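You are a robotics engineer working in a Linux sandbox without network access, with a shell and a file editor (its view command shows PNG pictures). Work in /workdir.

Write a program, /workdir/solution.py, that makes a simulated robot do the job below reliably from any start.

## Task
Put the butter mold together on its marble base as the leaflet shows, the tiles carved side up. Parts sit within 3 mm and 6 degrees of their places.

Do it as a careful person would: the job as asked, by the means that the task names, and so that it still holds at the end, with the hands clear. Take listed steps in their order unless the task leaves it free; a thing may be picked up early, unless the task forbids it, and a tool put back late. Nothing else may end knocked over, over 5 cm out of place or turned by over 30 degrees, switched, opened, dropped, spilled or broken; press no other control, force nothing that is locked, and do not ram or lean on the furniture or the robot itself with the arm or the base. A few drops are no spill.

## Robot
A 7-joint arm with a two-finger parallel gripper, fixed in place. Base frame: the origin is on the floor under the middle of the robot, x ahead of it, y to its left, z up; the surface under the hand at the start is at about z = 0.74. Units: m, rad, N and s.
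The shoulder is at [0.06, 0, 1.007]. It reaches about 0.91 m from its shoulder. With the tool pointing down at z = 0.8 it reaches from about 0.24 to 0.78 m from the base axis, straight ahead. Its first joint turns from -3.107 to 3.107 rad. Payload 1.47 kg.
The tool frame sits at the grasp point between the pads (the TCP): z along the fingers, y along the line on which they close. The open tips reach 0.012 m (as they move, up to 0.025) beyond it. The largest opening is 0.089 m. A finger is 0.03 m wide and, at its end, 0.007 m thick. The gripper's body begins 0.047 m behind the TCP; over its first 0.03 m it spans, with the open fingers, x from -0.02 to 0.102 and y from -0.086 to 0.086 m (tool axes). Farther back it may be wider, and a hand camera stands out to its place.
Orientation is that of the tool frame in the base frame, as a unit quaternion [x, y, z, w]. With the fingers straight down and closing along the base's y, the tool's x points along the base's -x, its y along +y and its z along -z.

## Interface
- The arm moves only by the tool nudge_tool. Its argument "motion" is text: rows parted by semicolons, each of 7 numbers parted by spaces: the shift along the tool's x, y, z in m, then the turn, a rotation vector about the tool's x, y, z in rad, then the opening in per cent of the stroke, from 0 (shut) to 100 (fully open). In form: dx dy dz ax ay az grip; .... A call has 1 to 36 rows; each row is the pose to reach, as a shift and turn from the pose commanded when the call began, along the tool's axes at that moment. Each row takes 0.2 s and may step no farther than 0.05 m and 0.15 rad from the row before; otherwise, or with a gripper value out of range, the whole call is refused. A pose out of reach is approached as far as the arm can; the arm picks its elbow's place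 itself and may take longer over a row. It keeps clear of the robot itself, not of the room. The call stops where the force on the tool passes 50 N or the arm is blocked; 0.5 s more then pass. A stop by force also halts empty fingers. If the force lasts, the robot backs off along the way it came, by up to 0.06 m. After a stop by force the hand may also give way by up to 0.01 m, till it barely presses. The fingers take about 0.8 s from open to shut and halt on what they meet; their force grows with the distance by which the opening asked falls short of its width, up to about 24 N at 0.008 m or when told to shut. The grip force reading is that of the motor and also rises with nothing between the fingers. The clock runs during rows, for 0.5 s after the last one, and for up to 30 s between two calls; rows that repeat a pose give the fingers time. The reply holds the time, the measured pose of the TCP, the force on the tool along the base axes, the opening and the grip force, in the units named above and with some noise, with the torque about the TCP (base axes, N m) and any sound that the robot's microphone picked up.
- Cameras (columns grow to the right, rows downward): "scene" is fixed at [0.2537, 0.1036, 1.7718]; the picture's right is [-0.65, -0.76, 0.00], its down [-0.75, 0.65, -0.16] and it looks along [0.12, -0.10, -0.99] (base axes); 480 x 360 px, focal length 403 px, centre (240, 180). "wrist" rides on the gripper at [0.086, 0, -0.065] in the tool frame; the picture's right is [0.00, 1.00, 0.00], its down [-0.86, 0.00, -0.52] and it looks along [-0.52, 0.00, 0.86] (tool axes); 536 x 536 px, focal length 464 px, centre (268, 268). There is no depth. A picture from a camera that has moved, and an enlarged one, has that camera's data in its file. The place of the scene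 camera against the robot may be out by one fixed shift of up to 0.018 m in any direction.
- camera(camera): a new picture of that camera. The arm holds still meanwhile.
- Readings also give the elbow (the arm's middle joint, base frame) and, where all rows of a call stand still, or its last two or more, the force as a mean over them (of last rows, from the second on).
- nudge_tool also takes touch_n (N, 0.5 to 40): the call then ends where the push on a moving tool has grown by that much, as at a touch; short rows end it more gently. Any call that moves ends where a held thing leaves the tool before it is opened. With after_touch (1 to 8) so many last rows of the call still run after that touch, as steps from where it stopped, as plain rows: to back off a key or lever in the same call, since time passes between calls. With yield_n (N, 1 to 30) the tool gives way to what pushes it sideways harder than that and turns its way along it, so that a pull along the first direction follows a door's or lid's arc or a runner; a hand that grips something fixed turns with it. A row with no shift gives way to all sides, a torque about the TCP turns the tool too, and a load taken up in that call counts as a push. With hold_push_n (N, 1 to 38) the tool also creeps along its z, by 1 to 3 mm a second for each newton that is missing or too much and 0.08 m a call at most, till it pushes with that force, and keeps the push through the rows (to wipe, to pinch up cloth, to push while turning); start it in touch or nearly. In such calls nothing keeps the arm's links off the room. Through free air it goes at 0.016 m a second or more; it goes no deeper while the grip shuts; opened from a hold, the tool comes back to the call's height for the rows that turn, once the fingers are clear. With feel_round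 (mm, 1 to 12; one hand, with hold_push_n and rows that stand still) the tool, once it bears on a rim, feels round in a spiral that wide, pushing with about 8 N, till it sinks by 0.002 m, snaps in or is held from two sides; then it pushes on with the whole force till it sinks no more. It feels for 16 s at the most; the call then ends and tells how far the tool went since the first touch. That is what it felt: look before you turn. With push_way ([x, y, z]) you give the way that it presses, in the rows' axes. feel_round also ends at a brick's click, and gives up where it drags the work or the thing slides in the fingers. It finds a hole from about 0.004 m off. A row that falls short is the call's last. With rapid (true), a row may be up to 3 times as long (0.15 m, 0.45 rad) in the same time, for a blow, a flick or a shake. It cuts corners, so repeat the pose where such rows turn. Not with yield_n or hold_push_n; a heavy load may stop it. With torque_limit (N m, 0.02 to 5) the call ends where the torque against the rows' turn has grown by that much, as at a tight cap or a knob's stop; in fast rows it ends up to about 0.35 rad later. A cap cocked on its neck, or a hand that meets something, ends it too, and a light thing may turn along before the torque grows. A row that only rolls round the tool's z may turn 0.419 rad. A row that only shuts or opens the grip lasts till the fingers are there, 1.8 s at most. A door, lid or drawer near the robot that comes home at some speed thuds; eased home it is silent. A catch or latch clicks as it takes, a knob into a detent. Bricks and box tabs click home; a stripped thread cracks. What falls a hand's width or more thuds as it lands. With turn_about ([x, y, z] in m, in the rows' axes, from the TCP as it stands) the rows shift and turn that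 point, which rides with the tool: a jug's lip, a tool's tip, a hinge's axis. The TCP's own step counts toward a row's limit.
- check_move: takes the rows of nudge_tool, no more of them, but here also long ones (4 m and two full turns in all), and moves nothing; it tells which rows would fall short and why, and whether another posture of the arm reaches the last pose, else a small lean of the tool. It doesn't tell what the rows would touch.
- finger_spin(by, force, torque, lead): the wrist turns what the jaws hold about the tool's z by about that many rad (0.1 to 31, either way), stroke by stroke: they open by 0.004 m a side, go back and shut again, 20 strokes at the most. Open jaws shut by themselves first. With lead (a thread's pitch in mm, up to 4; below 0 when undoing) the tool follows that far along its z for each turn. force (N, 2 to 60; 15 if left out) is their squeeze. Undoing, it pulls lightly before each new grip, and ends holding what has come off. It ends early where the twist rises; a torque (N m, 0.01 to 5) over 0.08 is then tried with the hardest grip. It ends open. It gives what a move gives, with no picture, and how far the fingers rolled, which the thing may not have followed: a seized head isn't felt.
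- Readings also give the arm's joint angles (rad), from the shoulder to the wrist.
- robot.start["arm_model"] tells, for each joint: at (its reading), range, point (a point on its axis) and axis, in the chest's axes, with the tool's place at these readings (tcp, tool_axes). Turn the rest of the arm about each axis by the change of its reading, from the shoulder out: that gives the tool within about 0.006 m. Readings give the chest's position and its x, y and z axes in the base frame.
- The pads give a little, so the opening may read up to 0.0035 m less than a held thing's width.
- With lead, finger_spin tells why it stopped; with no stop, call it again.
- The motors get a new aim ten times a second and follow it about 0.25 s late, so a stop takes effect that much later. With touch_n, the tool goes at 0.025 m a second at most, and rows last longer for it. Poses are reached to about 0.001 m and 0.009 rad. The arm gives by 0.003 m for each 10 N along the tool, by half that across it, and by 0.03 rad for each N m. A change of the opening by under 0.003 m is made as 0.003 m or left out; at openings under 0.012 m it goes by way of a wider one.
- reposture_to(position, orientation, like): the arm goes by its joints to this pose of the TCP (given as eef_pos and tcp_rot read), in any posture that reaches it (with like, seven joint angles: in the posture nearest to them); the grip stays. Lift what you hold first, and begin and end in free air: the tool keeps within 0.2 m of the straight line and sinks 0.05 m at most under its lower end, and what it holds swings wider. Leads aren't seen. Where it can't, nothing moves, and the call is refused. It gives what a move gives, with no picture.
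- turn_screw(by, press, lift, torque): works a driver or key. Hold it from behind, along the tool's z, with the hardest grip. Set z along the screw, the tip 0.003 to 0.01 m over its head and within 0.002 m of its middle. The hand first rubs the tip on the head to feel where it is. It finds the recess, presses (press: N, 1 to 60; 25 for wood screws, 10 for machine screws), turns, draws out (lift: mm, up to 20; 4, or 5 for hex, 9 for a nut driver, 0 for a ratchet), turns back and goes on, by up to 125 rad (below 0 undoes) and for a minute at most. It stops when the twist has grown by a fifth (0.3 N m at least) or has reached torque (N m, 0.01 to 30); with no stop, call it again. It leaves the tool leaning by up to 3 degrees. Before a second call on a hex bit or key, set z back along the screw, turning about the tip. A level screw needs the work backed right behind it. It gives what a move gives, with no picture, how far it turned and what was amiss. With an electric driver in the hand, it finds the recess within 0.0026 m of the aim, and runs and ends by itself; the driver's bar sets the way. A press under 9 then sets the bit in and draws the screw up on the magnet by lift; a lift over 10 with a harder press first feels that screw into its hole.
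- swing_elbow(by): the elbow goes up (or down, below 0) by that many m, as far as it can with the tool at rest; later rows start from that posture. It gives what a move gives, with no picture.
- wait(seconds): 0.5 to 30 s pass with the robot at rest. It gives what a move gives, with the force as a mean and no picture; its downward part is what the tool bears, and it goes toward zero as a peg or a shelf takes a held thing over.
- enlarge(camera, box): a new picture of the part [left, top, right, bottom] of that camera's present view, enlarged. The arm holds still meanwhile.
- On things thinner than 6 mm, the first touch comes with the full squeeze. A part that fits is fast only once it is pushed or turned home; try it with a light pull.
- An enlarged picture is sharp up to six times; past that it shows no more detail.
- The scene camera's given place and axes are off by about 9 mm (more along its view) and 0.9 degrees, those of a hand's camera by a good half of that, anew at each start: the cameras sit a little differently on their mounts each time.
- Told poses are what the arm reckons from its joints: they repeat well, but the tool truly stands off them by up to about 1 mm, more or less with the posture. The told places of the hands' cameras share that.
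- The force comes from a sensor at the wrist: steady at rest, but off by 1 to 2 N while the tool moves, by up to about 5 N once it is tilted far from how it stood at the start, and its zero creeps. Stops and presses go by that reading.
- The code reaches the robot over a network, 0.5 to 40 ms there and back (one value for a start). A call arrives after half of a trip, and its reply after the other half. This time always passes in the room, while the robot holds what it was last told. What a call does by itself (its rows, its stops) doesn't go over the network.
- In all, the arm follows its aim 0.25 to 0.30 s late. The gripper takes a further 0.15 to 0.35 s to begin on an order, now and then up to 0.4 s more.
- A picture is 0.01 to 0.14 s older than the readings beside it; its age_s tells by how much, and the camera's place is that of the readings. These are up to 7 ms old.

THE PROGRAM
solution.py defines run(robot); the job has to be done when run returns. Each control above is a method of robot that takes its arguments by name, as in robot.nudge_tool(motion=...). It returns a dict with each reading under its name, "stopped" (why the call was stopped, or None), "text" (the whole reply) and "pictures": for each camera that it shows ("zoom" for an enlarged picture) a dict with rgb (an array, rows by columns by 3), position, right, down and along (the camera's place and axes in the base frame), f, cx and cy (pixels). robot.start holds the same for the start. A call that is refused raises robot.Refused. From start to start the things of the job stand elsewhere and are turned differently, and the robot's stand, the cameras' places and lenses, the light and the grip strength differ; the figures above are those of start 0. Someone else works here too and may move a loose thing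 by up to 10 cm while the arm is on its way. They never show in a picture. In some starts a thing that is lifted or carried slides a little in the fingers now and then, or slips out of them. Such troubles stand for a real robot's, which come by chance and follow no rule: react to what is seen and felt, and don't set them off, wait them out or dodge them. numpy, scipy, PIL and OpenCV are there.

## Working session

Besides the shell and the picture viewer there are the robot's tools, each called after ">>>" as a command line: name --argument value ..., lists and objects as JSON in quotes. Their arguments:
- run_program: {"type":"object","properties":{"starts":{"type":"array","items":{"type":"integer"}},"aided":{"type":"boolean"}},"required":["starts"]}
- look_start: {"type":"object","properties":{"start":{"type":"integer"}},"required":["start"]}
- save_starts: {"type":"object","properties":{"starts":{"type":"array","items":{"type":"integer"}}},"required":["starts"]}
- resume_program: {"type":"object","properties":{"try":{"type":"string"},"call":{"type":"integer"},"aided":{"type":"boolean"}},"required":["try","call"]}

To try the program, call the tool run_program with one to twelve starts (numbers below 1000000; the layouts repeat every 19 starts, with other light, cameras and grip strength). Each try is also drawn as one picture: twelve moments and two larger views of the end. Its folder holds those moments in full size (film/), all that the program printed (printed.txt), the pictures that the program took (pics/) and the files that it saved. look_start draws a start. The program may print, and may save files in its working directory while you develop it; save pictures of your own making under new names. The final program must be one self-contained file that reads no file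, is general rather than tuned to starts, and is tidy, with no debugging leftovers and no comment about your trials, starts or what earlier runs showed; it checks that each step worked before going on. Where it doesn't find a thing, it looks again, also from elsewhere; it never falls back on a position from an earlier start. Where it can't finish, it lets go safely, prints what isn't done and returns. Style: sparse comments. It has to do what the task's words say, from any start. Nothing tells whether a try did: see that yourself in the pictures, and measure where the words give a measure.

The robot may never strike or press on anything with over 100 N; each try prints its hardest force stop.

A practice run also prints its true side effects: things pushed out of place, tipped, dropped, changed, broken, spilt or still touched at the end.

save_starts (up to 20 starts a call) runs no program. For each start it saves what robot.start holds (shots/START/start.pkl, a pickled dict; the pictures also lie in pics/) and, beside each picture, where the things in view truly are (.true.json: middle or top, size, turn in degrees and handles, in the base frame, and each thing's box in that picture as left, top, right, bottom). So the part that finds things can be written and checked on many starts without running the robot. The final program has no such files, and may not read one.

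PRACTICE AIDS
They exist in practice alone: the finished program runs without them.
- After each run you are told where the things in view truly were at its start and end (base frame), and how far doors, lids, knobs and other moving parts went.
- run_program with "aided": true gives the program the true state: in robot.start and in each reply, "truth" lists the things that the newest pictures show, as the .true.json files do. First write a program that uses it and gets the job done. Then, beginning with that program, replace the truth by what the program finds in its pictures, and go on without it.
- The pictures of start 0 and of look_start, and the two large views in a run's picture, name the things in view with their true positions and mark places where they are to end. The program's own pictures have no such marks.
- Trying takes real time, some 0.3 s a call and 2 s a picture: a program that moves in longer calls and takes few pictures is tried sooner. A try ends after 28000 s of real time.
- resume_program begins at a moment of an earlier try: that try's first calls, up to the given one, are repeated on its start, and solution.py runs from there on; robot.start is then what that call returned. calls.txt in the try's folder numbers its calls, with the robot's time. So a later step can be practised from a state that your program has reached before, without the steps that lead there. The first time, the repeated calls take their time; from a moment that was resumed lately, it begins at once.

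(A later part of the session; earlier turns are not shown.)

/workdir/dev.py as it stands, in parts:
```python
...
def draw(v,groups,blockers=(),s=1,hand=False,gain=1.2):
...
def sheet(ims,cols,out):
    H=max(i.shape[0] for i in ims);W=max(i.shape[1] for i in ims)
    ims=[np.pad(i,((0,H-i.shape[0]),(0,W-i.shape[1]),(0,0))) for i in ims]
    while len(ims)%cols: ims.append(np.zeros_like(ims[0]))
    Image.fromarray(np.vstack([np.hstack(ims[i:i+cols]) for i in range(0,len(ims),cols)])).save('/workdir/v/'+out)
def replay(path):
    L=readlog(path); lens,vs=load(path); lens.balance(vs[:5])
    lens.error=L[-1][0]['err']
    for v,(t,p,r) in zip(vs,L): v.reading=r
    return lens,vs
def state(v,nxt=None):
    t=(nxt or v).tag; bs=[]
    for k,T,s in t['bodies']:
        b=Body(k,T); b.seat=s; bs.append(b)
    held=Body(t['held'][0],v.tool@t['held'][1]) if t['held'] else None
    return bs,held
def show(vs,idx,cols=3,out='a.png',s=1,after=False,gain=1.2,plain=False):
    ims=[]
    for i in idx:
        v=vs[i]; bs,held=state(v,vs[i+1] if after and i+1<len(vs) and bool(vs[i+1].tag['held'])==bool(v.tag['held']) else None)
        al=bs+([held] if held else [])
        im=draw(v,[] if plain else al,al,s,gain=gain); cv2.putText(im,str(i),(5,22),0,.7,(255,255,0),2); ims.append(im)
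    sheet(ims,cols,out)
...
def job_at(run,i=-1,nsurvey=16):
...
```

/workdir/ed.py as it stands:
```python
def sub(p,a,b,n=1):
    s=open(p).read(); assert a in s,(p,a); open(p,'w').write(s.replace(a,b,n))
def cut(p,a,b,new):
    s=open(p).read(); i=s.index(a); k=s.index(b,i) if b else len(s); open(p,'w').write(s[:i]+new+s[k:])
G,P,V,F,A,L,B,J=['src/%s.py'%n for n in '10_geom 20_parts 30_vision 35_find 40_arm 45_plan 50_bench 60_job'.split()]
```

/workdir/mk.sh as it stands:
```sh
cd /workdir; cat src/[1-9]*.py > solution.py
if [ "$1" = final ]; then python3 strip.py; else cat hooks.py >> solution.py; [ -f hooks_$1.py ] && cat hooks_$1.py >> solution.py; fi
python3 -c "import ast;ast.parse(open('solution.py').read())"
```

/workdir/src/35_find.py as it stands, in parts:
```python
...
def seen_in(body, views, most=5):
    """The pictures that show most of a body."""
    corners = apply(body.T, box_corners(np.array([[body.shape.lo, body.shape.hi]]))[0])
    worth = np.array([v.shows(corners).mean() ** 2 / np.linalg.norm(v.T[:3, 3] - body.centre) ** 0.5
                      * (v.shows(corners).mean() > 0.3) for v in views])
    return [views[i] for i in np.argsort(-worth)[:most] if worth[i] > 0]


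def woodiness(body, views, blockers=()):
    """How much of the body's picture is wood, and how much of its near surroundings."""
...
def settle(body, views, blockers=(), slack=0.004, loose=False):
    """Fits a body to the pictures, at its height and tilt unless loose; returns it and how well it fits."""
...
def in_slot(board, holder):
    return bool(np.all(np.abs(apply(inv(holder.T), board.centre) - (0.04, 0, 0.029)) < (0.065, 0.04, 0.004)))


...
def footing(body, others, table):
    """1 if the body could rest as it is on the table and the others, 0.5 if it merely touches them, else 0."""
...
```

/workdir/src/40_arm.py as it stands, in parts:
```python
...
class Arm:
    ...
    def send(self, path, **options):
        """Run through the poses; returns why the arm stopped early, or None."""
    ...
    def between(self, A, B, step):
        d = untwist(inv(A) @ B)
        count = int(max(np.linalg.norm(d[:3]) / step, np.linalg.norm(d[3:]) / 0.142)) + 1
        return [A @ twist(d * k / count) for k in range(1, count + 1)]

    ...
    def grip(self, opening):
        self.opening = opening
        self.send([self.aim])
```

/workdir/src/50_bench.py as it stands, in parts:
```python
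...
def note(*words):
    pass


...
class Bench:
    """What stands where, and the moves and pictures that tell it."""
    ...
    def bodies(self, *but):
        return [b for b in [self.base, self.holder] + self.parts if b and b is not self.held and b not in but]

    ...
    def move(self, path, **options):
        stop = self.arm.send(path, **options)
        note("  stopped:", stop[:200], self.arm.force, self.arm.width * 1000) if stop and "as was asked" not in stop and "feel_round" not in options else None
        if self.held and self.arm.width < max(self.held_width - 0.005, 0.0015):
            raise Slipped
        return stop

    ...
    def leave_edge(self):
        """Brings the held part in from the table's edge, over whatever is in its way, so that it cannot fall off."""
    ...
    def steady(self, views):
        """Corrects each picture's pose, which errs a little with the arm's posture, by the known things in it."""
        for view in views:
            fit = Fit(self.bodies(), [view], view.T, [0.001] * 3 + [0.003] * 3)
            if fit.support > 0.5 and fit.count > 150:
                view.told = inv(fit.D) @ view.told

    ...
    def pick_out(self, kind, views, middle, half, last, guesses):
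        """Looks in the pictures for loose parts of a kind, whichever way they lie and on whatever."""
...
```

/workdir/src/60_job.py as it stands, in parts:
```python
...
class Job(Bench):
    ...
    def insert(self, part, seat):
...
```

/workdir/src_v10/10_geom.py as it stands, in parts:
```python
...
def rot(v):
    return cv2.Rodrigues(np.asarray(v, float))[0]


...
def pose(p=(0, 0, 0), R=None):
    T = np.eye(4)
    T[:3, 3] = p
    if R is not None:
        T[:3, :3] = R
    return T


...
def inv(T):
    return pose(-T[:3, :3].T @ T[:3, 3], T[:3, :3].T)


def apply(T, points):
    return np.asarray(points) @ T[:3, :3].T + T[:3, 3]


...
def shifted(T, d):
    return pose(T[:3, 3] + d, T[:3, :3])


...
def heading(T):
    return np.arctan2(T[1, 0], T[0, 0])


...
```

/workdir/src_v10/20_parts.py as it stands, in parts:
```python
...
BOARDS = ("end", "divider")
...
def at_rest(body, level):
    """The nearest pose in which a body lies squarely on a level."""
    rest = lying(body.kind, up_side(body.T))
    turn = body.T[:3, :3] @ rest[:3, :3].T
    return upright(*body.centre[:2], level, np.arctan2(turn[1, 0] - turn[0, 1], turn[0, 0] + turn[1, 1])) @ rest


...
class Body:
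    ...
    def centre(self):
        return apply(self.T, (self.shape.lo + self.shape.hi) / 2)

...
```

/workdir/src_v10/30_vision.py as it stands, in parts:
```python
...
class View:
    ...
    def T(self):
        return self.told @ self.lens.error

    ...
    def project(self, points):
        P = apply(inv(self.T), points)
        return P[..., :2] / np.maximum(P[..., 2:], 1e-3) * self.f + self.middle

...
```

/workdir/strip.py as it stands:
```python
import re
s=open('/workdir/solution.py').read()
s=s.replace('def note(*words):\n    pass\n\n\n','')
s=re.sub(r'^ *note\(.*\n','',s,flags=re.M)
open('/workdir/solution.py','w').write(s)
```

```bash
cd /workdir && cat hooks_pres.py; for s in 200 201; do echo == $s; grep -n "presser" -A4 runs/041_start$s/notes.txt | tail -22 | cut -c1-170; done
```

```text
_move = Bench.move
_D = {"rng": None, "n": {}, "last": None}
def _dropping(self, path, **options):
    if _D["rng"] is None:
        _D["rng"] = np.random.default_rng(int(abs(self.base.T[0, 3] if self.base else 0) * 1e7) + int(abs(self.robot.start["eef_pos"][0]) * 1e5) + int(np.asarray(self.robot.start["pictures"]["wrist"]["rgb"]).sum()))
    rng = _D["rng"]
    if self.held and not options and len(path) > 8 and _D["last"] is not self.grasp:
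        _D["last"] = self.grasp
        kind = self.held.kind
        if (kind == "presser" or sum(_D["n"].values()) < DROPS) and not _D["n"].get(kind) and rng.random() < ODDS[kind]:
            _D["n"][kind] = 1
            k = int(rng.integers(5, 9))
            self.arm.send(path[:k])
            self.arm.opening = self.held_width + 0.012
            self.arm.send((path[k:] + path[-1:] * 3)[:3])
            self.arm.grip(0)
            note("  DROPPED", k, len(path))
            raise Slipped
    return _move(self, path, **options)
Bench.move = _dropping
DROPS, ODDS = 3, {"tile": 0.15, "side": 0.1, "end": 0.15, "divider": 0.15, "clamp": 0.2, "presser": 1.0}
== 200
23-[24]   found end [ 493.4 -320.7  769. ] up [-0.  0.  1.] 0.91
24-[24]   found divider [ 463.6 -395.   768.7] up [ 0. -0.  1.] 0.93
25-[24]   found divider [ 448.4 -432.   768.9] up [ 0. -0.  1.] 0.88
--
158:[111] presser [ 288.  -438.6  768.8] seat 0 cost 0.1 lean 0 > 0 +z +z w22 t 680.5
159-[112]   seen [ 0.3  0.1  0.3 -0.7  0.1  1.5] 0.93
160-[113]   pinch 21.9 [-0.1  0.2 -0.4 -0.4  0.1  0.7] 0.89 222
161-[113]   inland 45 [40.   0.  12.1]
162-[113]   DROPPED 6 20
--
164:[113]   hunt presser 0 [ 0.4 -0.3  0.9]
165-[114]   elbow [-1.4  0.2  0.6  1.8 -0.1  1.1  0.1] [-0.8  0.1 -0.   1.7  0.   1.2 -0. ] 
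166:[117]   hunt presser 1 [ 0.4 -0.3  0.9]
167-[121]   WIDE [-1.1 -1.8  0.5  2.7  1.4  1.8 -1. ] [ 0.5 -1.1  0.   2.9 -0.   0.6  0. ]
168-[121]   elbow [-1.1 -1.8  0.5  2.7  1.4  1.8 -1. ] [-0.1 -0.3  0.   2.   0.   1.4 -0. ] 
169:[129]   hunt presser 2 [ 0.4 -0.3  0.9]
170-[129]   elbow [ 0.1 -0.2 -0.8  2.4 -0.4  0.8 -2.1] [-0.6 -0.2 -0.   2.3 -0.1  0.9 -2.3] 
171:[134]   hunt presser 3 [ 0.4 -0.3  0.9]
172:[146]   hunt presser 1 None
173-[155]   elbow [ 1.2 -0.8 -0.5  2.4 -0.5  1.5 -1.3] [ 0.5 -0.7 -0.   2.4 -0.2  1.5 -1.7] 
174:[158]   hunt presser 3 None
175-[170] wall 1495 {'cam': 133, 'move': 944, 'n': 283, 'sim': 1036} MB 405
== 201
19-[15]   found end [605.6 249.6 768.8] up [ 0. -0.  1.] 0.94
20-[15]   found end [634.  221.3 768.6] up [ 0. -0.  1.] 0.91
21-[15]   found divider [690.8 164.7 768.4] up [ 0. -0.  1.] 0.86
22-[15]   found divider [662.4 193.1 768.4] up [ 0. -0.  1.] 0.86
--
180:[120] presser [571.6 110.4 768.8] seat 0 cost 0.1 lean 0 > 0 +z +z w22 t 774.9
181-[121]   seen [ 0.3  0.4 -0.3  0.4 -0.7  1.9] 0.94
182-[122]   pinch 21.9 [ 0.   0.1  0.2 -0.4  0.9  1.1] 0.74 225
183-[122]   inland 2 [ 0.   0.  12.9]
184-[122]   DROPPED 7 15
--
186:[122]   hunt presser 0 [0.5 0.3 0.9]
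187:[126]   hunt presser 1 [0.5 0.3 0.9]
188:[138]   hunt presser 2 [0.5 0.3 0.9]
189:[143]   hunt presser 3 [0.5 0.3 0.9]
190-[152]   elbow [-0.6 -0.3  0.9  2.   0.4  1.3  1.7] [ 0.4 -0.2  0.   2.   0.1  1.3  1.9] 
191-[154]   elbow [ 0.5 -0.2  0.6  2.1 -0.   1.2 -2. ] [ 1.1 -0.2  0.   2.  -0.1  1.3 -1.9] 
192:[155]   hunt presser 1 None
193:[167]   hunt presser 3 None
194-[176]   elbow [ 1.  -0.2 -0.5  2.1  0.   1.2  2. ] [ 0.4 -0.2  0.   2.   0.1  1.3  1.9] 
195-[178]   elbow [ 0.5 -0.2  0.6  2.1 -0.   1.2 -2. ] [ 1.1 -0.2  0.   2.  -0.1  1.3 -1.9] 
196-[179] wall 1681 {'cam': 135, 'move': 1049, 'n': 296, 'sim': 1138} MB 415
```

```bash
cd /workdir && sh mk.sh pres
```

```text
(no output)
```

>>> run_program --starts '[207]'

```text
start 207: the program ran to its end; ended at 1029 s after 431 calls; force stops 0; side effects: none; picture: runs/042_start207/film.png
truly, at the start (base frame, m): marble mold base middle [0.333, 0.489, 0.758], turned -48.0 degrees; carved tile middle [0.274, 0.764, 0.748], turned 169.0 degrees; carved tile middle [0.267, 0.403, 0.748], turned 120.0 degrees; carved tile middle [0.371, 0.641, 0.748], turned 140.0 degrees; grooved side middle [0.134, 0.751, 0.764], turned -34.0 degrees; grooved side middle [0.101, 0.519, 0.764], turned 108.0 degrees; end board middle [0.475, 0.318, 0.769], turned -40.0 degrees; end board middle [0.506, 0.292, 0.769], turned -40.0 degrees; thin divider middle [0.536, 0.267, 0.769], turned -40.0 degrees; thin divider middle [0.567, 0.241, 0.769], turned -40.0 degrees; pinned clamp middle [0.453, 0.581, 0.755], turned -128.0 degrees; pinned clamp middle [0.554, 0.455, 0.755], turned 35.0 degrees; triple presser middle [0.375, 0.223, 0.769], turned 76.0 degrees
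truly, at the end (base frame, m): marble mold base middle [0.333, 0.489, 0.758], turned -48.0 degrees; grooved side middle [0.353, 0.507, 0.786], turned -48.0 degrees; grooved side middle [0.313, 0.47, 0.786], turned 132.0 degrees; end board middle [0.284, 0.542, 0.786], turned 132.0 degrees; end board middle [0.382, 0.435, 0.786], turned -48.0 degrees; thin divider middle [0.349, 0.471, 0.786], turned -48.0 degrees; thin divider middle [0.317, 0.506, 0.786], turned -48.0 degrees; pinned clamp middle [0.273, 0.555, 0.807], turned 132.0 degrees; pinned clamp middle [0.393, 0.423, 0.807], turned -48.0 degrees; triple presser middle [0.333, 0.489, 0.804], turned 132.0 degrees; leaflet middle [0.555, 0.716, 0.873], turned -47.0 degrees; slotted holder middle [0.461, 0.318, 0.761], turned -71.0 degrees
truly, parts that move: red mailer right inner wall turns from 90 (shut) to 0 (open) degrees: 0 at the start, 0 to 0 on the way, 0 at the end; red mailer right wall top turns from 90 (shut) to 0 (open) degrees: 0 at the start, 0 to 0 on the way, 0 at the end; red mailer right front ear turns from 90 (shut) to 0 (open) degrees: -0 at the start, -0 to -0 on the way, -0 at the end
```

View /workdir/runs/042_start207/film.png

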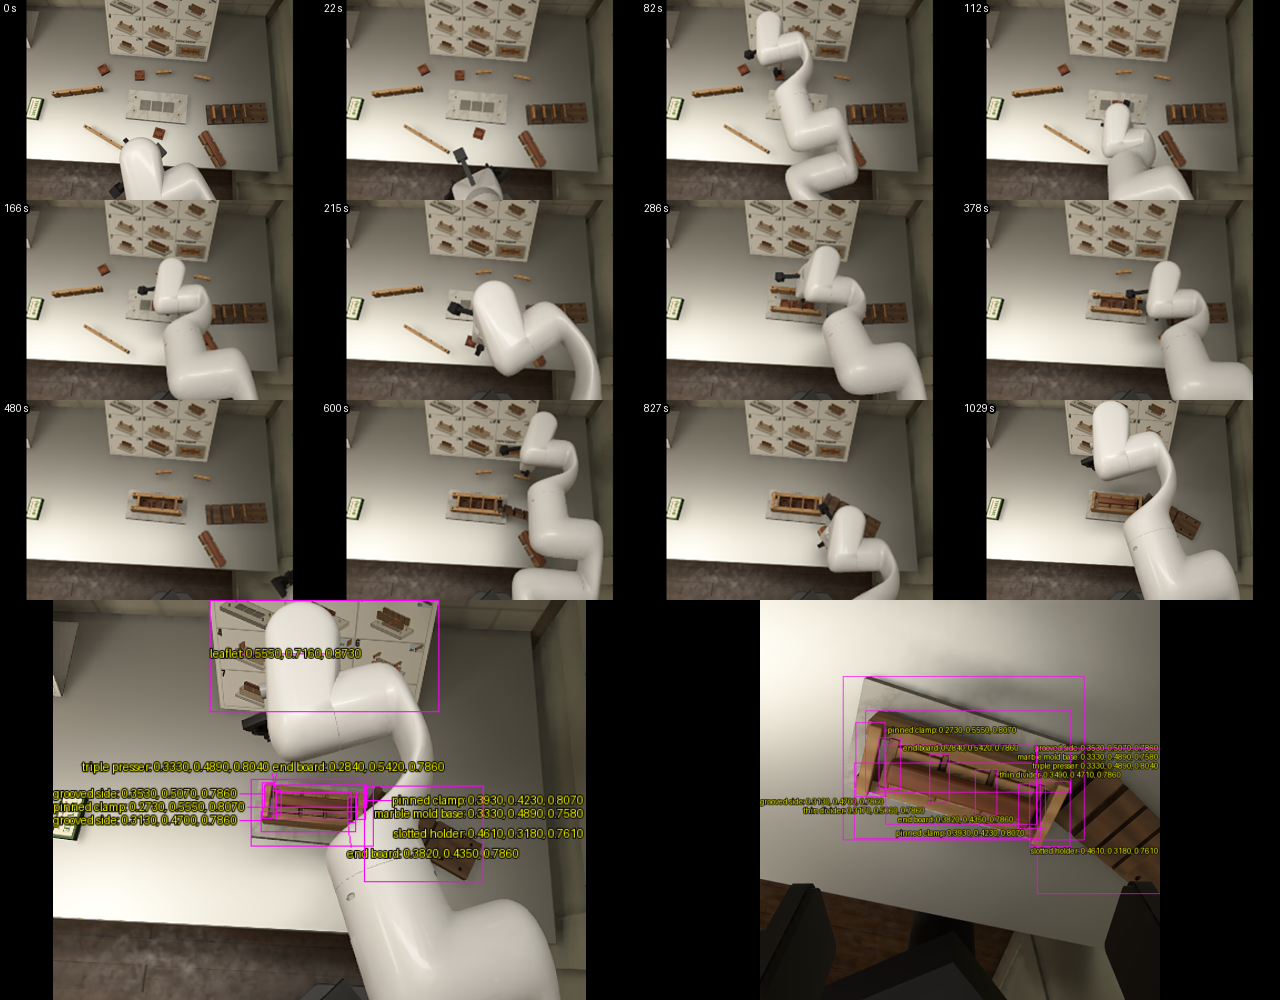

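```bash
cd /workdir && N=14 python3 sm.py 042; grep -n "holder\|DROP\|SLIP\|stopped\|hunt" runs/042_start207/notes.txt | cut -c1-160
```

```text
== 042_start207 takes 23 felt sid,div,cla,cla,cla,cla,cla seen -1.15 pinch 0.67 seat 0.81 multi 0 elbow 4 wall 1294 MB391 
    tile[22] inland 8 [ 0. 0. 36.4]
    tile[22] DROPPED 5 18
    [26] found tile [274.1 408.9 748.3] up [-0. -0. 1.] 1.01
    tile[28] inland 0 [ 0. 0. 36.]
    [32] tile [274.6 765.7 747.6] seat None cost 3.0 lean 30 > 30 +z +z w41 t 176.6
    tile[35] WIDE [ 2.9 -0.2 -1.7 2.3 -0.3 0.8 -0.7] [ 1.2 0. 0. 2.3 0. 0.8 -0.9]
    tile[37] inland 42 [28.1 28.5 36. ]
    side[42] inland 43 [28.1 28.5 13.9]
    [46] side [133.8 751.9 764.2] seat 1 cost 0.7 lean 15 > 15 +z +z w13 t 271.4
    end[55] hold 0.33 0.23 wide [ -0.5 -0. -6.5 -0.6 -39.2 -0.8] 0.86 0.91
    end[55] SLID
    end[60] DROPPED 5 14
    [64] found end [427.9 383.3 755.1] up [ 0. 0.9 -0.5] 0.95
    [64] end [427.9 383.3 755.1] seat None cost 2.5 lean -1 > 60 +y +z w49 t 358.4
37:[22]   DROPPED 5 18
38:[22]   SLIPPED [295.7 422.1 828.9]
39:[22]   hunt tile 0 [0.3 0.4 0.8]
97:[60]   DROPPED 5 14
98:[60]   SLIPPED [420.5 411.6 862.3]
99:[60]   hunt end 0 [0.4 0.4 0.9]
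115:[74]   stopped: stopped in row 6: the held thing left the tool; the commanded pose is now the measured one [ 0.4 -0.4  0.4] 0.0
116:[74]   SLIPPED [528.9 279.9 857.3]
117:[74]   hunt divider 0 [0.5 0.3 0.9]
118:[78]   hunt divider 1 [0.5 0.3 0.9]
180:[124]   hunt presser 0 [0.4 0.2 0.8]
186:[130]   DROPPED 8 11
187:[130]   SLIPPED [355.9 319.1 863.7]
188:[130]   hunt presser 0 [0.4 0.3 0.9]
197:[138]   hunt presser 0 [0.1 0.5 0.8]
```

```bash
cd /workdir && sed -n 108,205p runs/042_start207/notes.txt | cut -c1-170; ls runs/042_start207/film
```

```text
[70]   steer [  0.8   0.2 -36.2] [ 0.2 -0.1 -0.1]
[71]   steer [-0.4  0.4  0.6] [ 0.1  0.1 -0.1]
[71]   down 0.3 [ 0.2 -0.7  0.7]
[72]   seated 0.99 0.88 1 free [  0.7   0.4  -0.8  -2.  -13.3  -1.4]  1.0
[72] divider [536.  267.7 769.3] seat 0 cost 0.0 lean 0 > -0 +z +z w5 t 429.4
[73]   seen [  0.2  -0.3  -0.1  -2.7   3.6 -23.9] 0.91
[74]   pinch 4.7 [-0.5  0.1 -0.2 -0.7  2.6  0.2] 0.9 67
[74]   stopped: stopped in row 6: the held thing left the tool; the commanded pose is now the measured one [ 0.4 -0.4  0.4] 0.0
[74]   SLIPPED [528.9 279.9 857.3]
[74]   hunt divider 0 [0.5 0.3 0.9]
[78]   hunt divider 1 [0.5 0.3 0.9]
[90]   found divider [533.9 268.5 769.2] up [0.  0.2 1. ] 0.7
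[90] divider [566.3 242.2 769.1] seat 1 cost 0.0 lean -0 > -0 +z +z w5 t 508.4
[91]   seen [ 0.1 -0.  -0.2  2.   1.4  5.6] 0.91
[92]   pinch 4.7 [ 0.   0.2 -0.1  3.   1.8 -1. ] 0.92 85
[93]   steer [  1.    0.7 -34.9] [-0.3  0.2 -0.2]
[94]   hold 0.64 0.53 wide [ 1.4  0.1  2.4 -0.9 -0.2  0.1] 0.86 0.88
[94]   steer [ 0.4 -0.8 -0.2] [-0.2 -0.  -0.1]
[95]   hold 0.7 0.56 wide [ 1.3  0.1  2.3 -1.1 -1.1 -0. ] 0.91 0.88
[95]   steer [ 0.2  0.6 -0.3] [-0.2 -0.  -0.1]
[95]   down 46.5 [ 0.2 -0.4  0.2]
[95]   felt 0 [-1.  -1.2  5.3] 
[95]   down 0.1 [ 0.2 -0.5  1.1]
[96]   seated 1.0 0.88 1 free [-0.  -0.  -0.2  8.7  1.7  2.1]  1.0
[96] divider [533.9 268.5 769.2] seat 0 cost 0.2 lean -2 > 0 +z +z w5 t 564.0
[97]   seen [-0.8 -0.2  0.6 -1.8  8.  38.1] 0.72
[98]   pinch 5.0 [-4.1 -0.3 -0.3  1.3  5.  -1.3] 0.68 72
[99]   hold 0.53 0.34 wide [  2.6   0.3  -0.3   1.4 -59.6   0.3] 0.81 0.88
[99]   SLID
[99]   steer [ -2.6  -3.5 -35.7] [-2.3  2.6 -0. ]
[100]   steer [-0.6  0.3  0.1] [ 0.1 -0.2  0. ]
[101]   steer [ 0.3 -0.4  0.1] [ 0.1 -0.2  0. ]
[101]   down -0.5 [ 0.  -0.2  0.6]
[102]   seated 0.81 0.88 1 free [-0.   0.1  0.  -1.7  0.6 -5.4]  0.85
[102] clamp [554.2 456.2 755.2] seat 0 cost 0.3 lean -0 > -0 +z +z w12 t 589.9
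[103]   seen [-0.2  0.2 -0.7  0.3 -0.6  1.6] 0.91
[104]   pinch 11.9 [-0.3  0.2  0.3 -1.1  1.5 -0.1] 0.89 87
[105]   steer [  0.5  -0.5 -36.1] [ 0.  -0.1  0.2]
[106]   steer [  0.7  -0.2 -25.9] [ 0.2 -0.2  0.2]
[107]   steer [  0.7  -0.5 -25.9] [ 0.1 -0.2  0.1]
[108]   steer [  0.8  -0.7 -25.8] [ 0.2 -0.3  0.1]
[109]   down 47.2 [-0.1 -0.8  0. ]
[109]   felt 0 [-1.4 -2.1  5.3] 
[109]   down 46.3 [-0.4 -0.4  0.1]
[109]   felt 1 [-2.3 -2.3  4.6] 
[109]   down 43.9 [-0.5 -0.5  0. ]
[109]   felt 2 [-0.5 -1.4  0.4] it sank and bears again, or is held from two sides; 
[109]   down 38.1 [-0.1 -0.7  0. ]
[109]   felt 2 [-0.2 -0.9  1.1] it sank and bears again, or is held from two sides; 
[109]   down 27.9 [ 0.1 -1.   0.8]
[109]   felt 2 [ 8.1 -2.9  7.6] 
[109]   down 25.7 [1.5 0.3 0.9]
[113]   find mold [ 0.4 -0.2  0.6 -3.2 -0.3  0.1] 0.76 5434
[114]   hold 0.44 0.43 wide [  1.1   0.1  -1.1   0.4 110.4   0.7] 0.78 0.86
[114]   SLID
[114]   steer [  1.6   1.3 -34.8] [ 4.1 -4.4  0. ]
[115]   steer [ 0.6  0.7 -0.6] [0.1 0.1 0.2]
[116]   steer [ 0.4 -0.7 -0.6] [0.1 0.2 0.1]
[116]   down 1.1 [ 0.3 -1.   0.6]
[117]   seated 0.89 0.86 1 free [ -0.3   0.1   0.8 -14.9 -14.3  -0.7]  0.92
[117] clamp [452.8 581.6 755.3] seat 1 cost 0.3 lean 0 > -0 +z +z w12 t 732.5
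[118]   seen [-0.1  0.1 -0.5 -0.1 -0.5  4.8] 0.95
[119]   pinch 11.9 [-0.1  0.2  0.1 -0.5  0.4  0.5] 0.84 87
[120]   steer [  1.   -0.1 -36.8] [ 0.3 -0.4 -0.1]
[121]   steer [ 0.3 -0.4  0.8] [-0.  -0.2 -0.3]
[121]   down 0.4 [-0.1 -0.7  0.5]
[122]   seated 0.93 0.86 1 free [-0.3 -0.1 -0.  21.   6.3  3.7]  0.91
[122] presser [375.4 223.4 769.3] seat 0 cost 0.1 lean 0 > -0 +z +z w22 t 757.9
[123]   seen [ 0.1 -0.1 -0.3 -1.1 -0.  -1.2] 0.94
[123]   wrong width 0.0
[123] presser [375.4 223.4 769. ] seat 0 cost 0.2 lean 0 > -0 +z +z w22 t 774.7
[124]   seen [ 4.8  8.7  0.   0.1 -0.1 98.6] -1.15
[124]   hunt presser 0 [0.4 0.2 0.8]
[128]   found presser [327.9 290.7 768.9] up [ 0. -0.  1.] 0.96
[128] presser [327.9 290.7 768.9] seat 0 cost 0.1 lean 0 > -0 +z +z w22 t 791.9
[129]   seen [ 0.1 -0.1  0.3 -1.5  0.7 -0.3] 0.95
[130]   pinch 22.0 [-0.4  0.2 -0.1 -0.8  0.4  1.1] 0.92 218
[130]   inland 46 [28.1 28.5 94.9]
[130]   DROPPED 8 11
[130]   SLIPPED [355.9 319.1 863.7]
[130]   hunt presser 0 [0.4 0.3 0.9]
[134]   found presser [303.5 321.8 759.8] up [-0. -1.  0.] 0.96
[134] presser [303.5 321.8 759.8] seat None cost 6.6 lean -15 > 75 -y +x w58 t 853.9
[135]   seen [ 0.2 -0.2  0.5 -2.1 -0.5  2.1] 0.95
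[136]   pinch 58.0 [ 0.1  0.3  0.5 -0.7 -2.2  2.1] 0.92 191
[136]   inland 41 [28.1 28.5 95.2]
[137]   set down True [ 0.3 -0.6 -0.7] [-0.1 -0.8 -0.2]
[137] presser [113.4 548.9 809.9] seat None cost 3.3 lean -15 > 75 +x +z w22 t 915.3
[138]   seen [-1.   0.2 -8.8  6.3  5.4 -3.7] 0.65
[138]   hunt presser 0 [0.1 0.5 0.8]
[138]   elbow [ 0.9  0.   0.8  2.1 -0.2  1.  -2. ] [ 1.3 -0.   0.4  2.  -0.1  1.1 -2. ] 
[142]   found presser [113.5 540.3 808.9] up [ 1.  -0.   0.1] 0.93
[142] presser [113.5 540.3 808.9] seat None cost 3.0 lean -26 > 60 +x +z w22 t 945.1
[143]   seen [ 0.4 -0.1  0.5 -5.7 -0.7 -1.7] 0.89
[144]   pinch 22.0 [-0.1 -0.1 -0.1  0.8  0.1 -2.8] 0.68 115
[144]   inland 19 [ 7.   7.1 13.3]
[144]   elbow [ 0.8  0.9  0.6  1.3  0.5  1.4 -2. ] [ 1.1  0.8  0.   1.2  0.9  1.7 -2.1] 
[145]   set down True [-0.1  0.1  0.1] [ 0.2  0.2 -0.4]
00_0s.png
01_22s.png
02_82s.png
03_112s.png
04_166s.png
05_215s.png
06_286s.png
07_378s.png
08_480s.png
09_600s.png
10_827s.png
11_1029s.png
```

```bash
cd /workdir && cat > /tmp/q.py <<'E'
exec(open('dev.py').read())
lens,vs=replay('runs/042_start207/log.pkl')
show(vs,[74,75,90,97,98,99,102,105,108,110,114,117],cols=4,plain=True)
for i in range(96,110): print(i, vs[i].reading['force'], vs[i].reading['torque'], vs[i].reading['time'])
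E
python3 /tmp/q.py
```

```text
96 [0.0, -0.4, 0.0] [0.06, -0.01, -0.01] 564.0
97 [0.0, -0.6, -0.2] [0.1, -0.01, 0.02] 568.4
98 [0.2, -0.4, 0.9] [0.24, 0.3, 0.01] 574.1
99 [0.0, -0.5, -0.1] [0.07, 0.0, 0.0] 577.5
100 [0.0, -0.6, -0.1] [0.1, -0.01, 0.0] 580.7
101 [0.0, -0.3, -0.3] [0.05, 0.01, 0.0] 582.1
102 [0.2, -0.4, -0.3] [0.06, 0.03, 0.0] 589.9
103 [-0.2, -0.7, 0.1] [0.11, -0.03, 0.0] 600.0
104 [0.0, -0.5, 0.0] [0.07, 0.02, 0.01] 605.8
105 [-0.1, -0.5, 0.2] [0.07, -0.02, 0.0] 610.1
106 [-0.4, -1.6, 0.5] [0.07, 0.01, 0.01] 611.9
107 [-0.3, -1.2, 0.5] [0.08, -0.01, 0.01] 613.3
108 [-0.3, -1.6, 0.5] [0.1, 0.01, 0.01] 614.7
109 [-0.2, -1.1, 0.4] [0.06, 0.01, 0.01] 616.1
```

View /workdir/v/a.png

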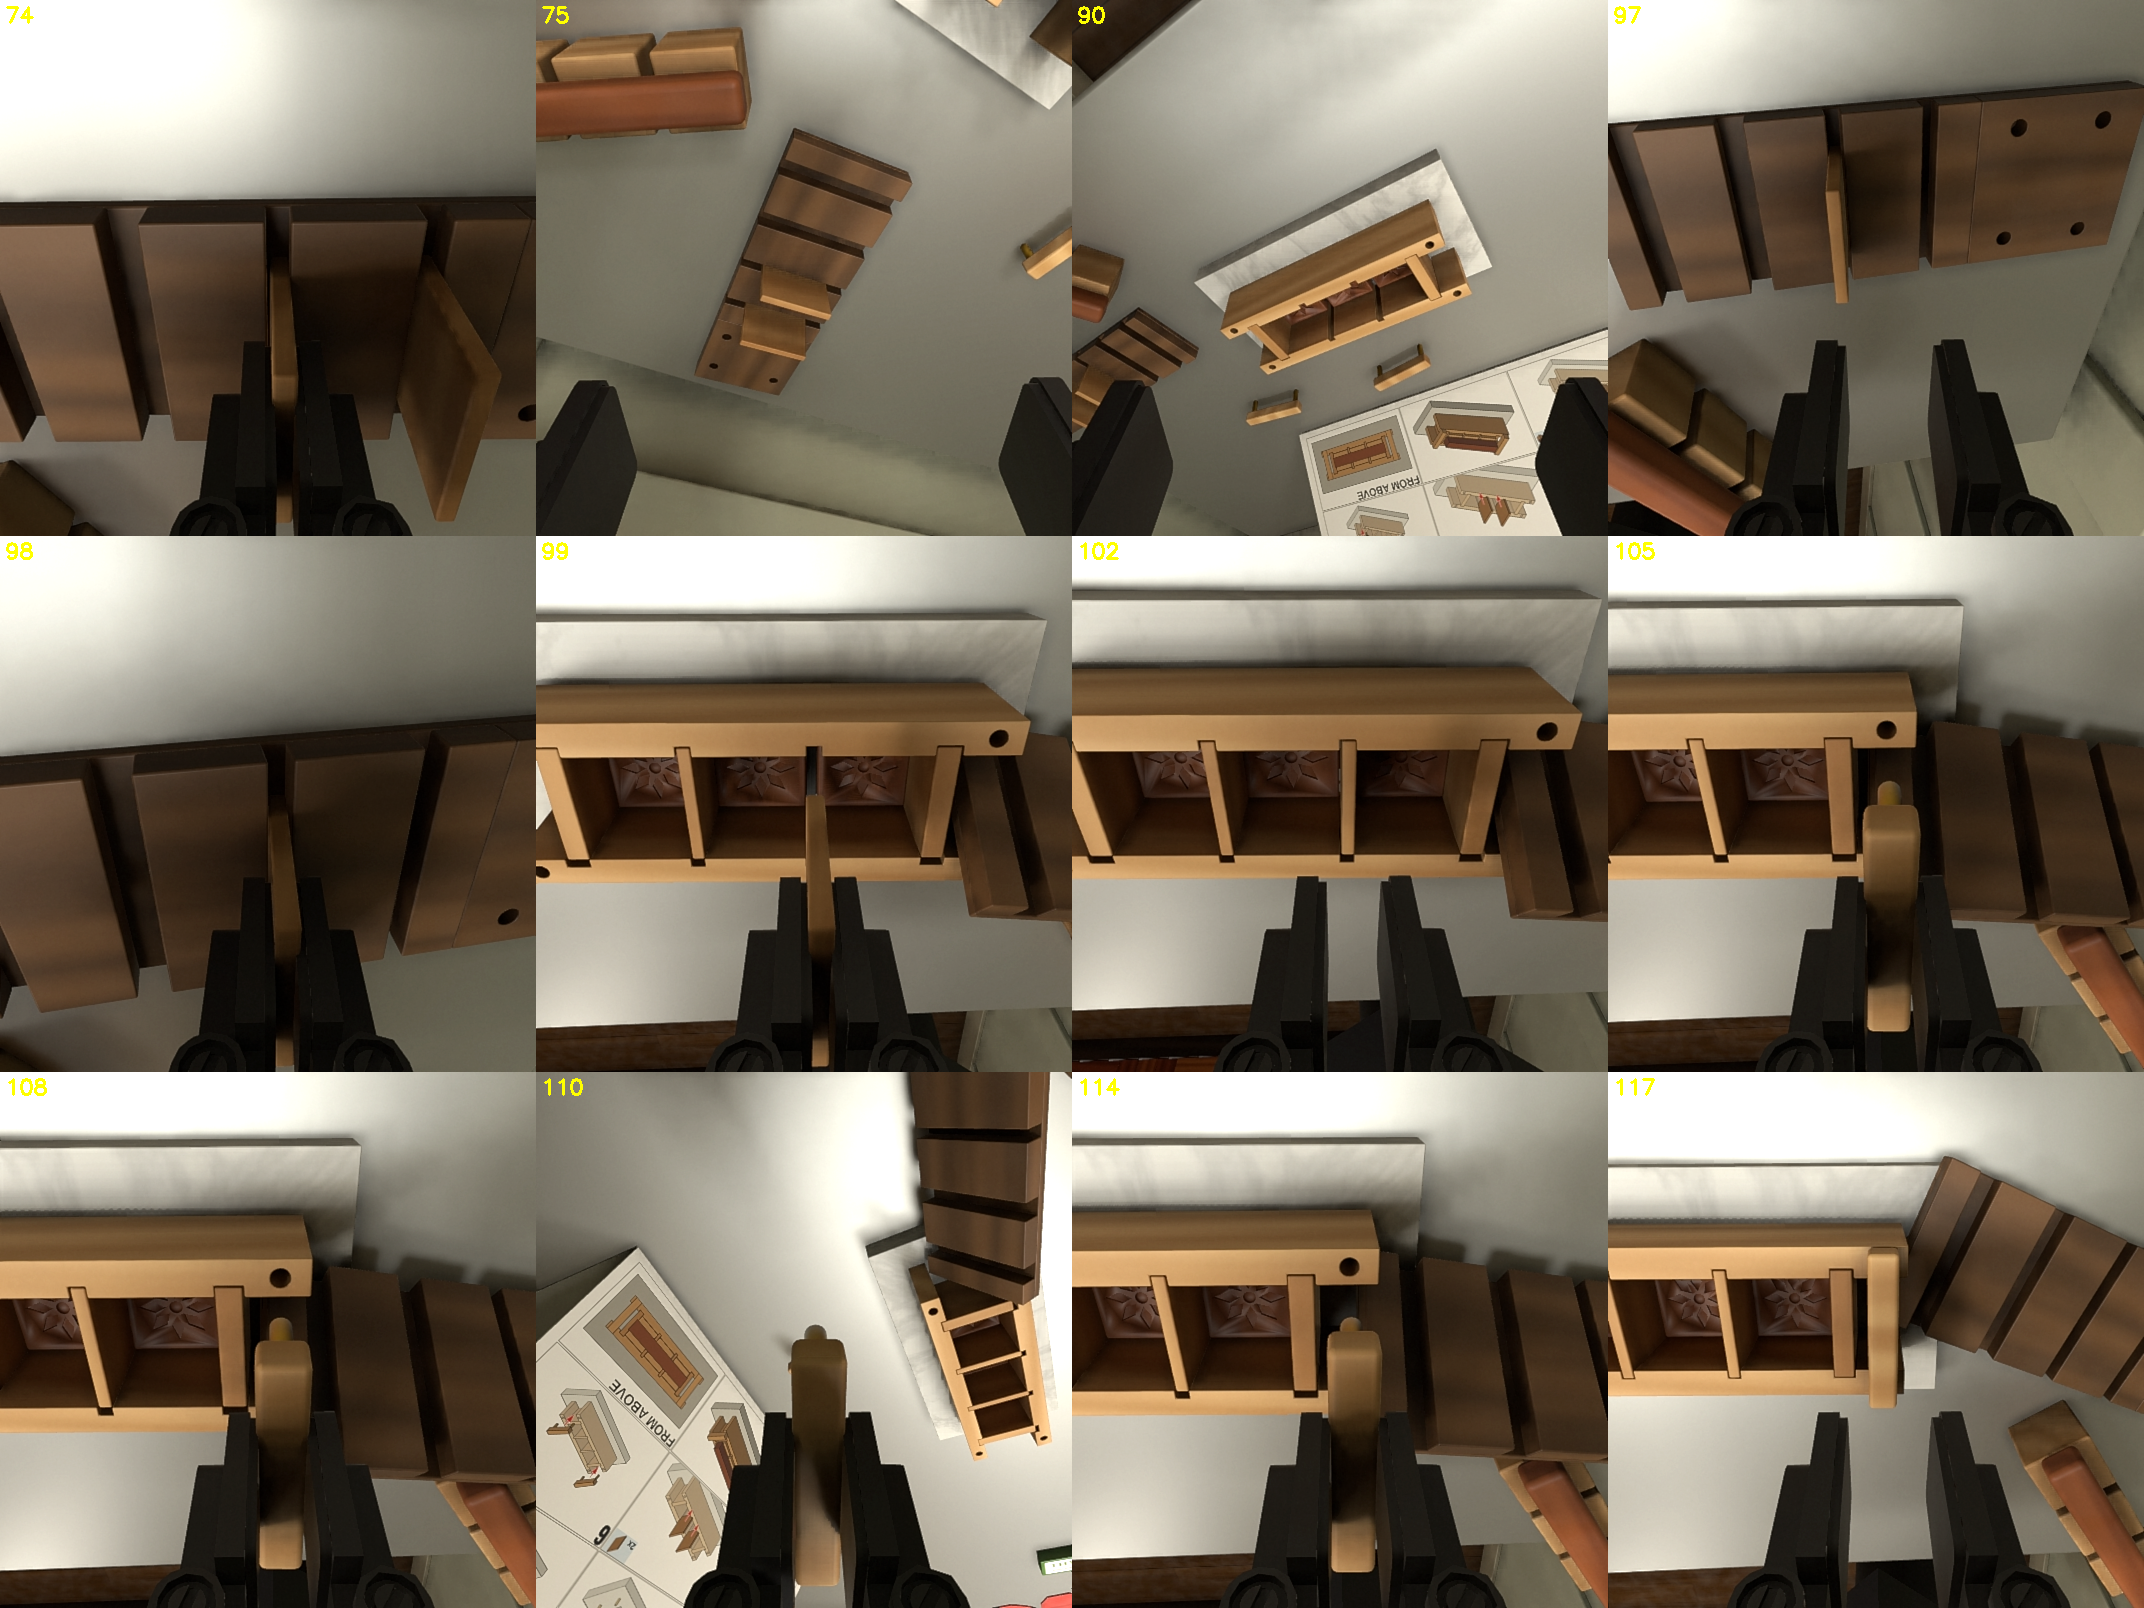

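```bash
cd /workdir && cat > /tmp/q.py <<'E'
exec(open('dev.py').read())
j,vs=job_at('042_start207',75,16)
print([(p.kind,p.seat) for p in j.parts])
old=[b for b in state(vs[73])[0] if b.kind=='divider' and abs(b.centre[0]-.536)<.005][0]
views=vs[75:79]
j.steady(views)
print('holder',j.holder.T[:3,3]*1000,heading(j.holder.T))
ims=[]
for loose in (False,True):
    b,q=settle(old,seen_in(old,views),j.bodies(),0.006,loose)
    print(loose,q,apply(inv(j.holder.T),b.centre)*1000,(inv(j.holder.T)@b.T)[:3,:3], woodiness(b,views,j.bodies()))
    for v in views:
        im=draw(v,[b],j.bodies(),4,gain=1.6); u=(v.project(b.centre)*4).astype(int); u=np.clip(u,220,536*4-220)
        ims.append(im[u[1]-220:u[1]+220,u[0]-220:u[0]+220])
sheet(ims,4,'a.png')
for b,q in sorted(j.pick_out('divider',views,np.r_[old.centre[:2],0.76],0.2,old,[old]),key=lambda r:-r[1])[:6]:
    print(round(q,2),apply(inv(j.holder.T),b.centre)*1000,(inv(j.holder.T)@b.T)[2,:3], footing(b,j.bodies(),j.table))
E
python3 /tmp/q.py
```

```text
[('side', 0), ('side', 1), ('presser', None), ('end', 0), ('divider', None), ('tile', 1), ('tile', 2), ('clamp', None), ('clamp', None), ('tile', 0), ('end', 1)]
holder [551.81 254.78 739.84] 2.4482740220275936
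False 0.4579126392652523 [25.32  0.52 28.49] [[ 0.    1.    0.01]
 [-1.    0.    0.  ]
 [ 0.   -0.01  1.  ]] [np.float64(0.9976606575342325), np.float64(9.197608753176476e-05)]
True 0.6460176991150443 [24.88  0.5  29.06] [[-0.01  1.    0.07]
 [-1.   -0.01 -0.  ]
 [ 0.   -0.07  1.  ]] [np.float64(0.9990891628039413), np.float64(0.0)]
0.91 [22.84  0.56 29.3 ] [-0.    0.16 -0.99] 1
0.81 [23.09  0.26 28.81] [0.01 0.15 0.99] 1
0.8 [23.    0.44 28.74] [-0.01  0.15  0.99] 1
0.75 [23.18  0.29 29.23] [0.02 0.16 0.99] 1
0.69 [22.57  0.89 29.51] [0.04 0.19 0.98] 1
0.65 [24.88  0.5  29.06] [ 0.   -0.07  1.  ] 1
```

View /workdir/v/a.png

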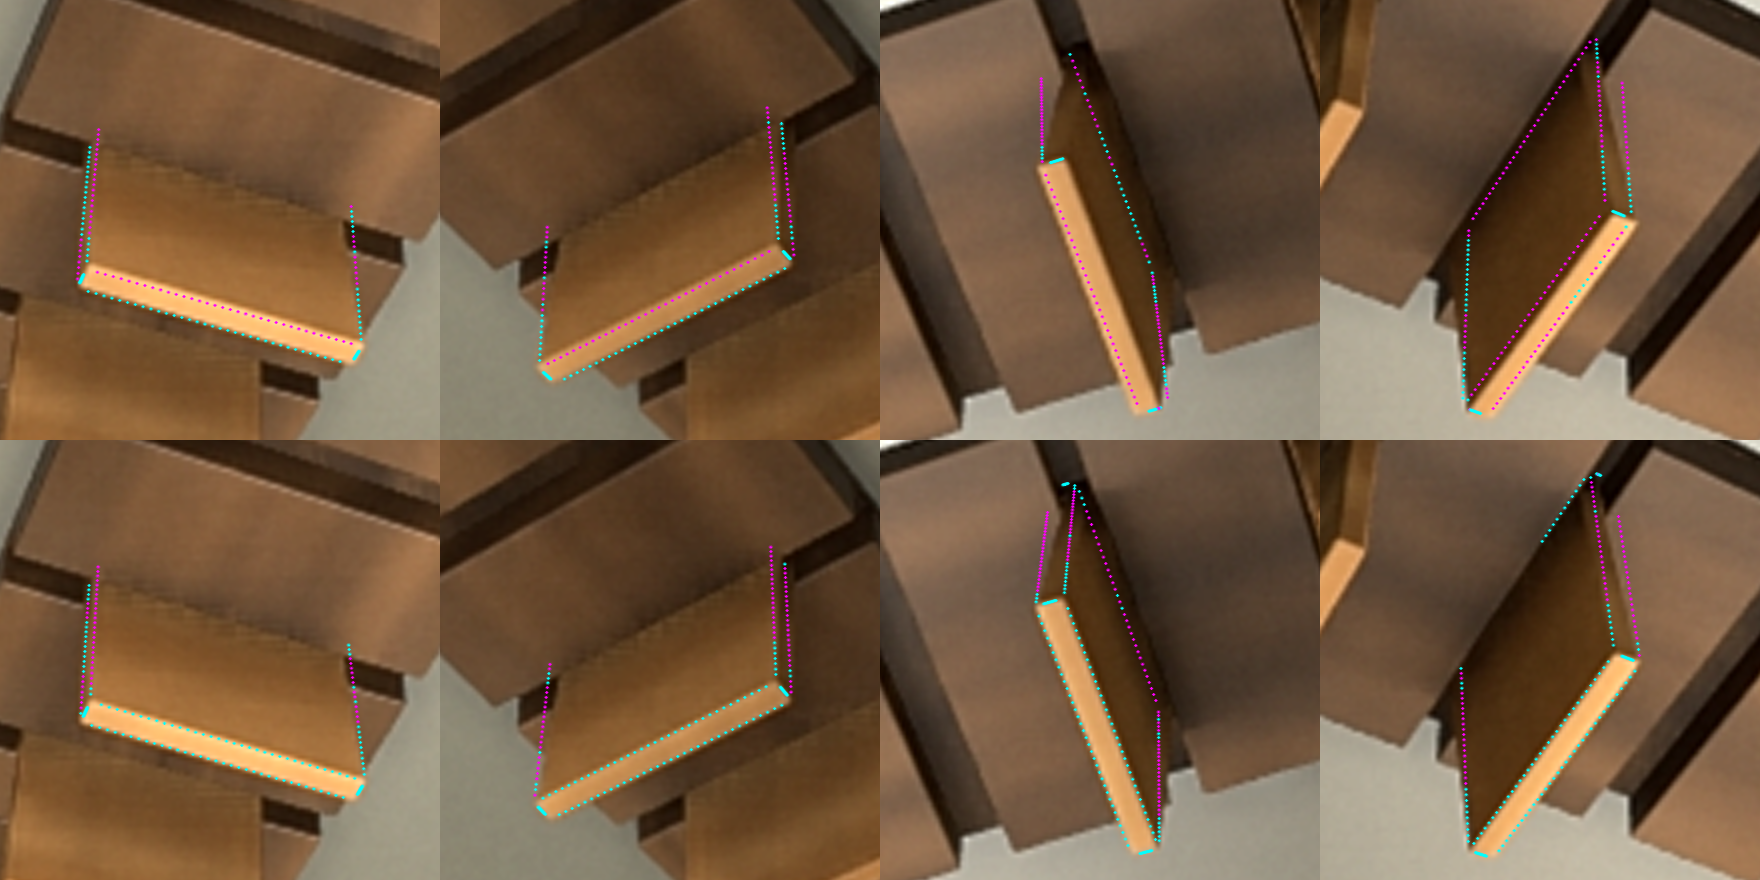

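```bash
cd /workdir && cp -r src src_v11 && grep -n "def settle" -A10 src/35_find.py && grep -n "leave_edge" -B4 -A6 src/60_job.py && grep -n "def pinch" -A28 src/60_job.py
```

```text
100:def settle(body, views, blockers=(), slack=0.004, loose=False):
101-    """Fits a body to the pictures, at its height and tilt unless loose; returns it and how well it fits."""
102-    arm = max(body.shape.hi[0], 0.03)
103-    tilt, height = (0.15, 0.006) if loose else (0.006, 0.001)
104-    reach = [slack, slack, 0, 0, 0, min(slack / arm, 0.25)] if slack else None
105-    fit = Fit([body], views, pose(body.centre), [0.01, 0.01, height, tilt, tilt, 0.15], blockers, reach,
106-              (6.0, 4.0) * loose + SPREADS)
107-    body = moved([body], fit.D)[0]
108-    inner, outer = woodiness(body, views, blockers)
109-    return body, (fit.support - 1.5 * max(0.85 - inner, 0) - 0.2 * outer) * min(fit.count / 60, 1)
110-
238-        part, seat, plan = self.choose(kind)
239-        note(kind, part.centre * 1000, "seat", seat if plan.seating else None, "cost %.1f" % plan.cost, "lean %.0f > %.0f" % tuple(np.degrees([hand_lean(part.T @ plan.grip), hand_lean(plan.goal @ inv(plan.turn) @ plan.grip)])), up_side(part.T), up_side(plan.goal), "w%.0f" % (plan.width * 1000), "t", self.arm.reading["time"])
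240-        try:
241-            if self.take(part, plan):
242:                self.leave_edge()
243-                if plan.seating:
244-                    self.insert(part, seat)
245-                else:
246-                    self.set_down(plan.goal)
247-        except Slipped:
248-            back = Body(kind, part.T)
82:    def pinch(self, part, plan):
83-        """Shuts the fingers and checks, by their opening and by sight, that they have the part."""
84-        self.arm.grip(0)
85-        if not -0.004 < self.arm.width - plan.width < 0.002:
86-            note("  wrong width", self.arm.width * 1000)
87-            return False
88-        square = (SHAPES[part.kind].hi[0] * 2 + SHAPES[part.kind].hi[2]) / 2
89-        if part.kind in BOARDS and plan.width > 0.04 and (self.arm.width > square) != (plan.width > square):
90-            # Only the fingers can tell a board's width from its height.
91-            part.T = part.T @ spun(part.kind, Y, np.pi / 2)
92-            note("  other edges", self.arm.width * 1000)
93-            return False
94-        view, others = self.look(), self.bodies(part)
95-        off = untwist(inv(part.T @ plan.grip) @ view.tool)
96-        body = Body(part.kind, view.tool @ twist([-off[0], 0, -off[2], 0, -off[4], 0]) @ inv(plan.grip) @ plan.turn)
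97-        sigma = [0.0004, 0.0006, 0.004, 0.006, 0.005]
98-        merit, hold, fit = max((self.fit_between_pads(body, view, [0], [x, *sigma], [2 * x, y, 0, 0, 0, 0], others)
99-                                for x, y in ((0.0007, 0), (0.002, 0.001), (0.01, 0.001))), key=first)
100-        note("  pinch", round(self.arm.width * 1000, 1), fit.twist * 1000, round(merit, 2), fit.count)
101-        if merit < 0.05 and fit.count > 20:
102-            return False
103-        self.grasp = self.hold = hold
104-        self.held, self.held_width = part, self.arm.width
105-        return True
106-
107-    # ---- placing
108-
109-    def release(self):
110-        self.held.T, self.held.sure = self.arm.measured() @ self.hold, False
```

```bash
cd /workdir && python3 - <<'E'
import sys; sys.path.insert(0,'/workdir')
from ed import *
sub(F,'''    reach = [slack, slack, 0, 0, 0, min(slack / arm, 0.25)] if slack else None
''','''    reach = [slack, slack, 0, tilt * loose, tilt * loose, min(slack / arm, 0.25)] if slack else None
''')
sub(J,'''        self.held, self.held_width = part, self.arm.width
        return True

''','''        self.held, self.held_width = part, self.arm.width
        return True

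    def straighten(self, part):
        """Sets a board that leans in its slot upright; drawn out aslant, it would take the holder along."""
        if part.kind in BOARDS and self.holder and in_slot(part, self.holder) and 0.03 < abs(part.T[2, 1]) < 0.3:
            foot, turn = pose(part.centre - 0.018 * Z), at_rest(part, 0)[:3, :3] @ part.T[:3, :3].T
            target = foot @ pose(R=turn) @ inv(foot) @ self.arm.aim
            self.move(self.arm.between(self.arm.aim, target, 0.002) + [target])
            note("  straightened", part.T[2, 1], self.arm.force, np.array(self.arm.reading["torque"]) * 100)

''')
sub(J,'''                self.leave_edge()
''','''                self.straighten(part)
                self.leave_edge()
''')
E
python3 /tmp/q.py
cat > hooks_lean.py <<'E'

_leave = Bench.leave_edge
_DONE = set()
def _leaning(self):
    part = self.held
    if part.kind in BOARDS and self.holder and in_slot(part, self.holder):
        key = int(round(apply(inv(self.holder.T), part.centre)[0] / 0.04 + 0.5))
        if key not in _DONE:
            _DONE.add(key)
            sign = 1 if (key + int(self.base.T[0, 3] * 1e3)) % 2 else -1
            foot = pose(part.centre - 0.018 * Z)
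            T = shifted(foot @ pose(R=rot(part.T[:3, 0] * 0.15 * sign)) @ inv(foot) @ self.arm.aim, 0.001 * Z)
            self.arm.send(self.arm.between(self.arm.aim, T, 0.002) + [T])
            self.arm.grip(self.held_width + 0.014)
            self.arm.send(self.arm.between(self.arm.aim, shifted(self.arm.aim, -0.07 * self.arm.aim[:3, 2]), 0.02))
            note("  LEANED", key, sign)
            raise Slipped
    return _leave(self)
Bench.leave_edge = _leaning
E
sh mk.sh lean
```

```text
[('side', 0), ('side', 1), ('presser', None), ('end', 0), ('divider', None), ('tile', 1), ('tile', 2), ('clamp', None), ('clamp', None), ('tile', 0), ('end', 1)]
holder [551.81 254.78 739.84] 2.4482740220275936
False 0.4579126392652523 [25.32  0.52 28.49] [[ 0.    1.    0.01]
 [-1.    0.    0.  ]
 [ 0.   -0.01  1.  ]] [np.float64(0.9976606575342325), np.float64(9.197608753176476e-05)]
True 0.9228723404255319 [23.05  0.47 29.26] [[-0.01  0.99  0.15]
 [-1.   -0.01  0.  ]
 [ 0.   -0.15  0.99]] [np.float64(0.9977256488966775), np.float64(0.0)]
0.92 [23.05  0.47 29.26] [ 0.   -0.15  0.99] 1
0.91 [22.84  0.56 29.3 ] [-0.    0.16 -0.99] 1
0.81 [23.09  0.26 28.81] [0.01 0.15 0.99] 1
0.8 [23.    0.44 28.74] [-0.01  0.15  0.99] 1
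0.75 [23.18  0.29 29.23] [0.02 0.16 0.99] 1
0.69 [22.57  0.89 29.51] [0.04 0.19 0.98] 1
```

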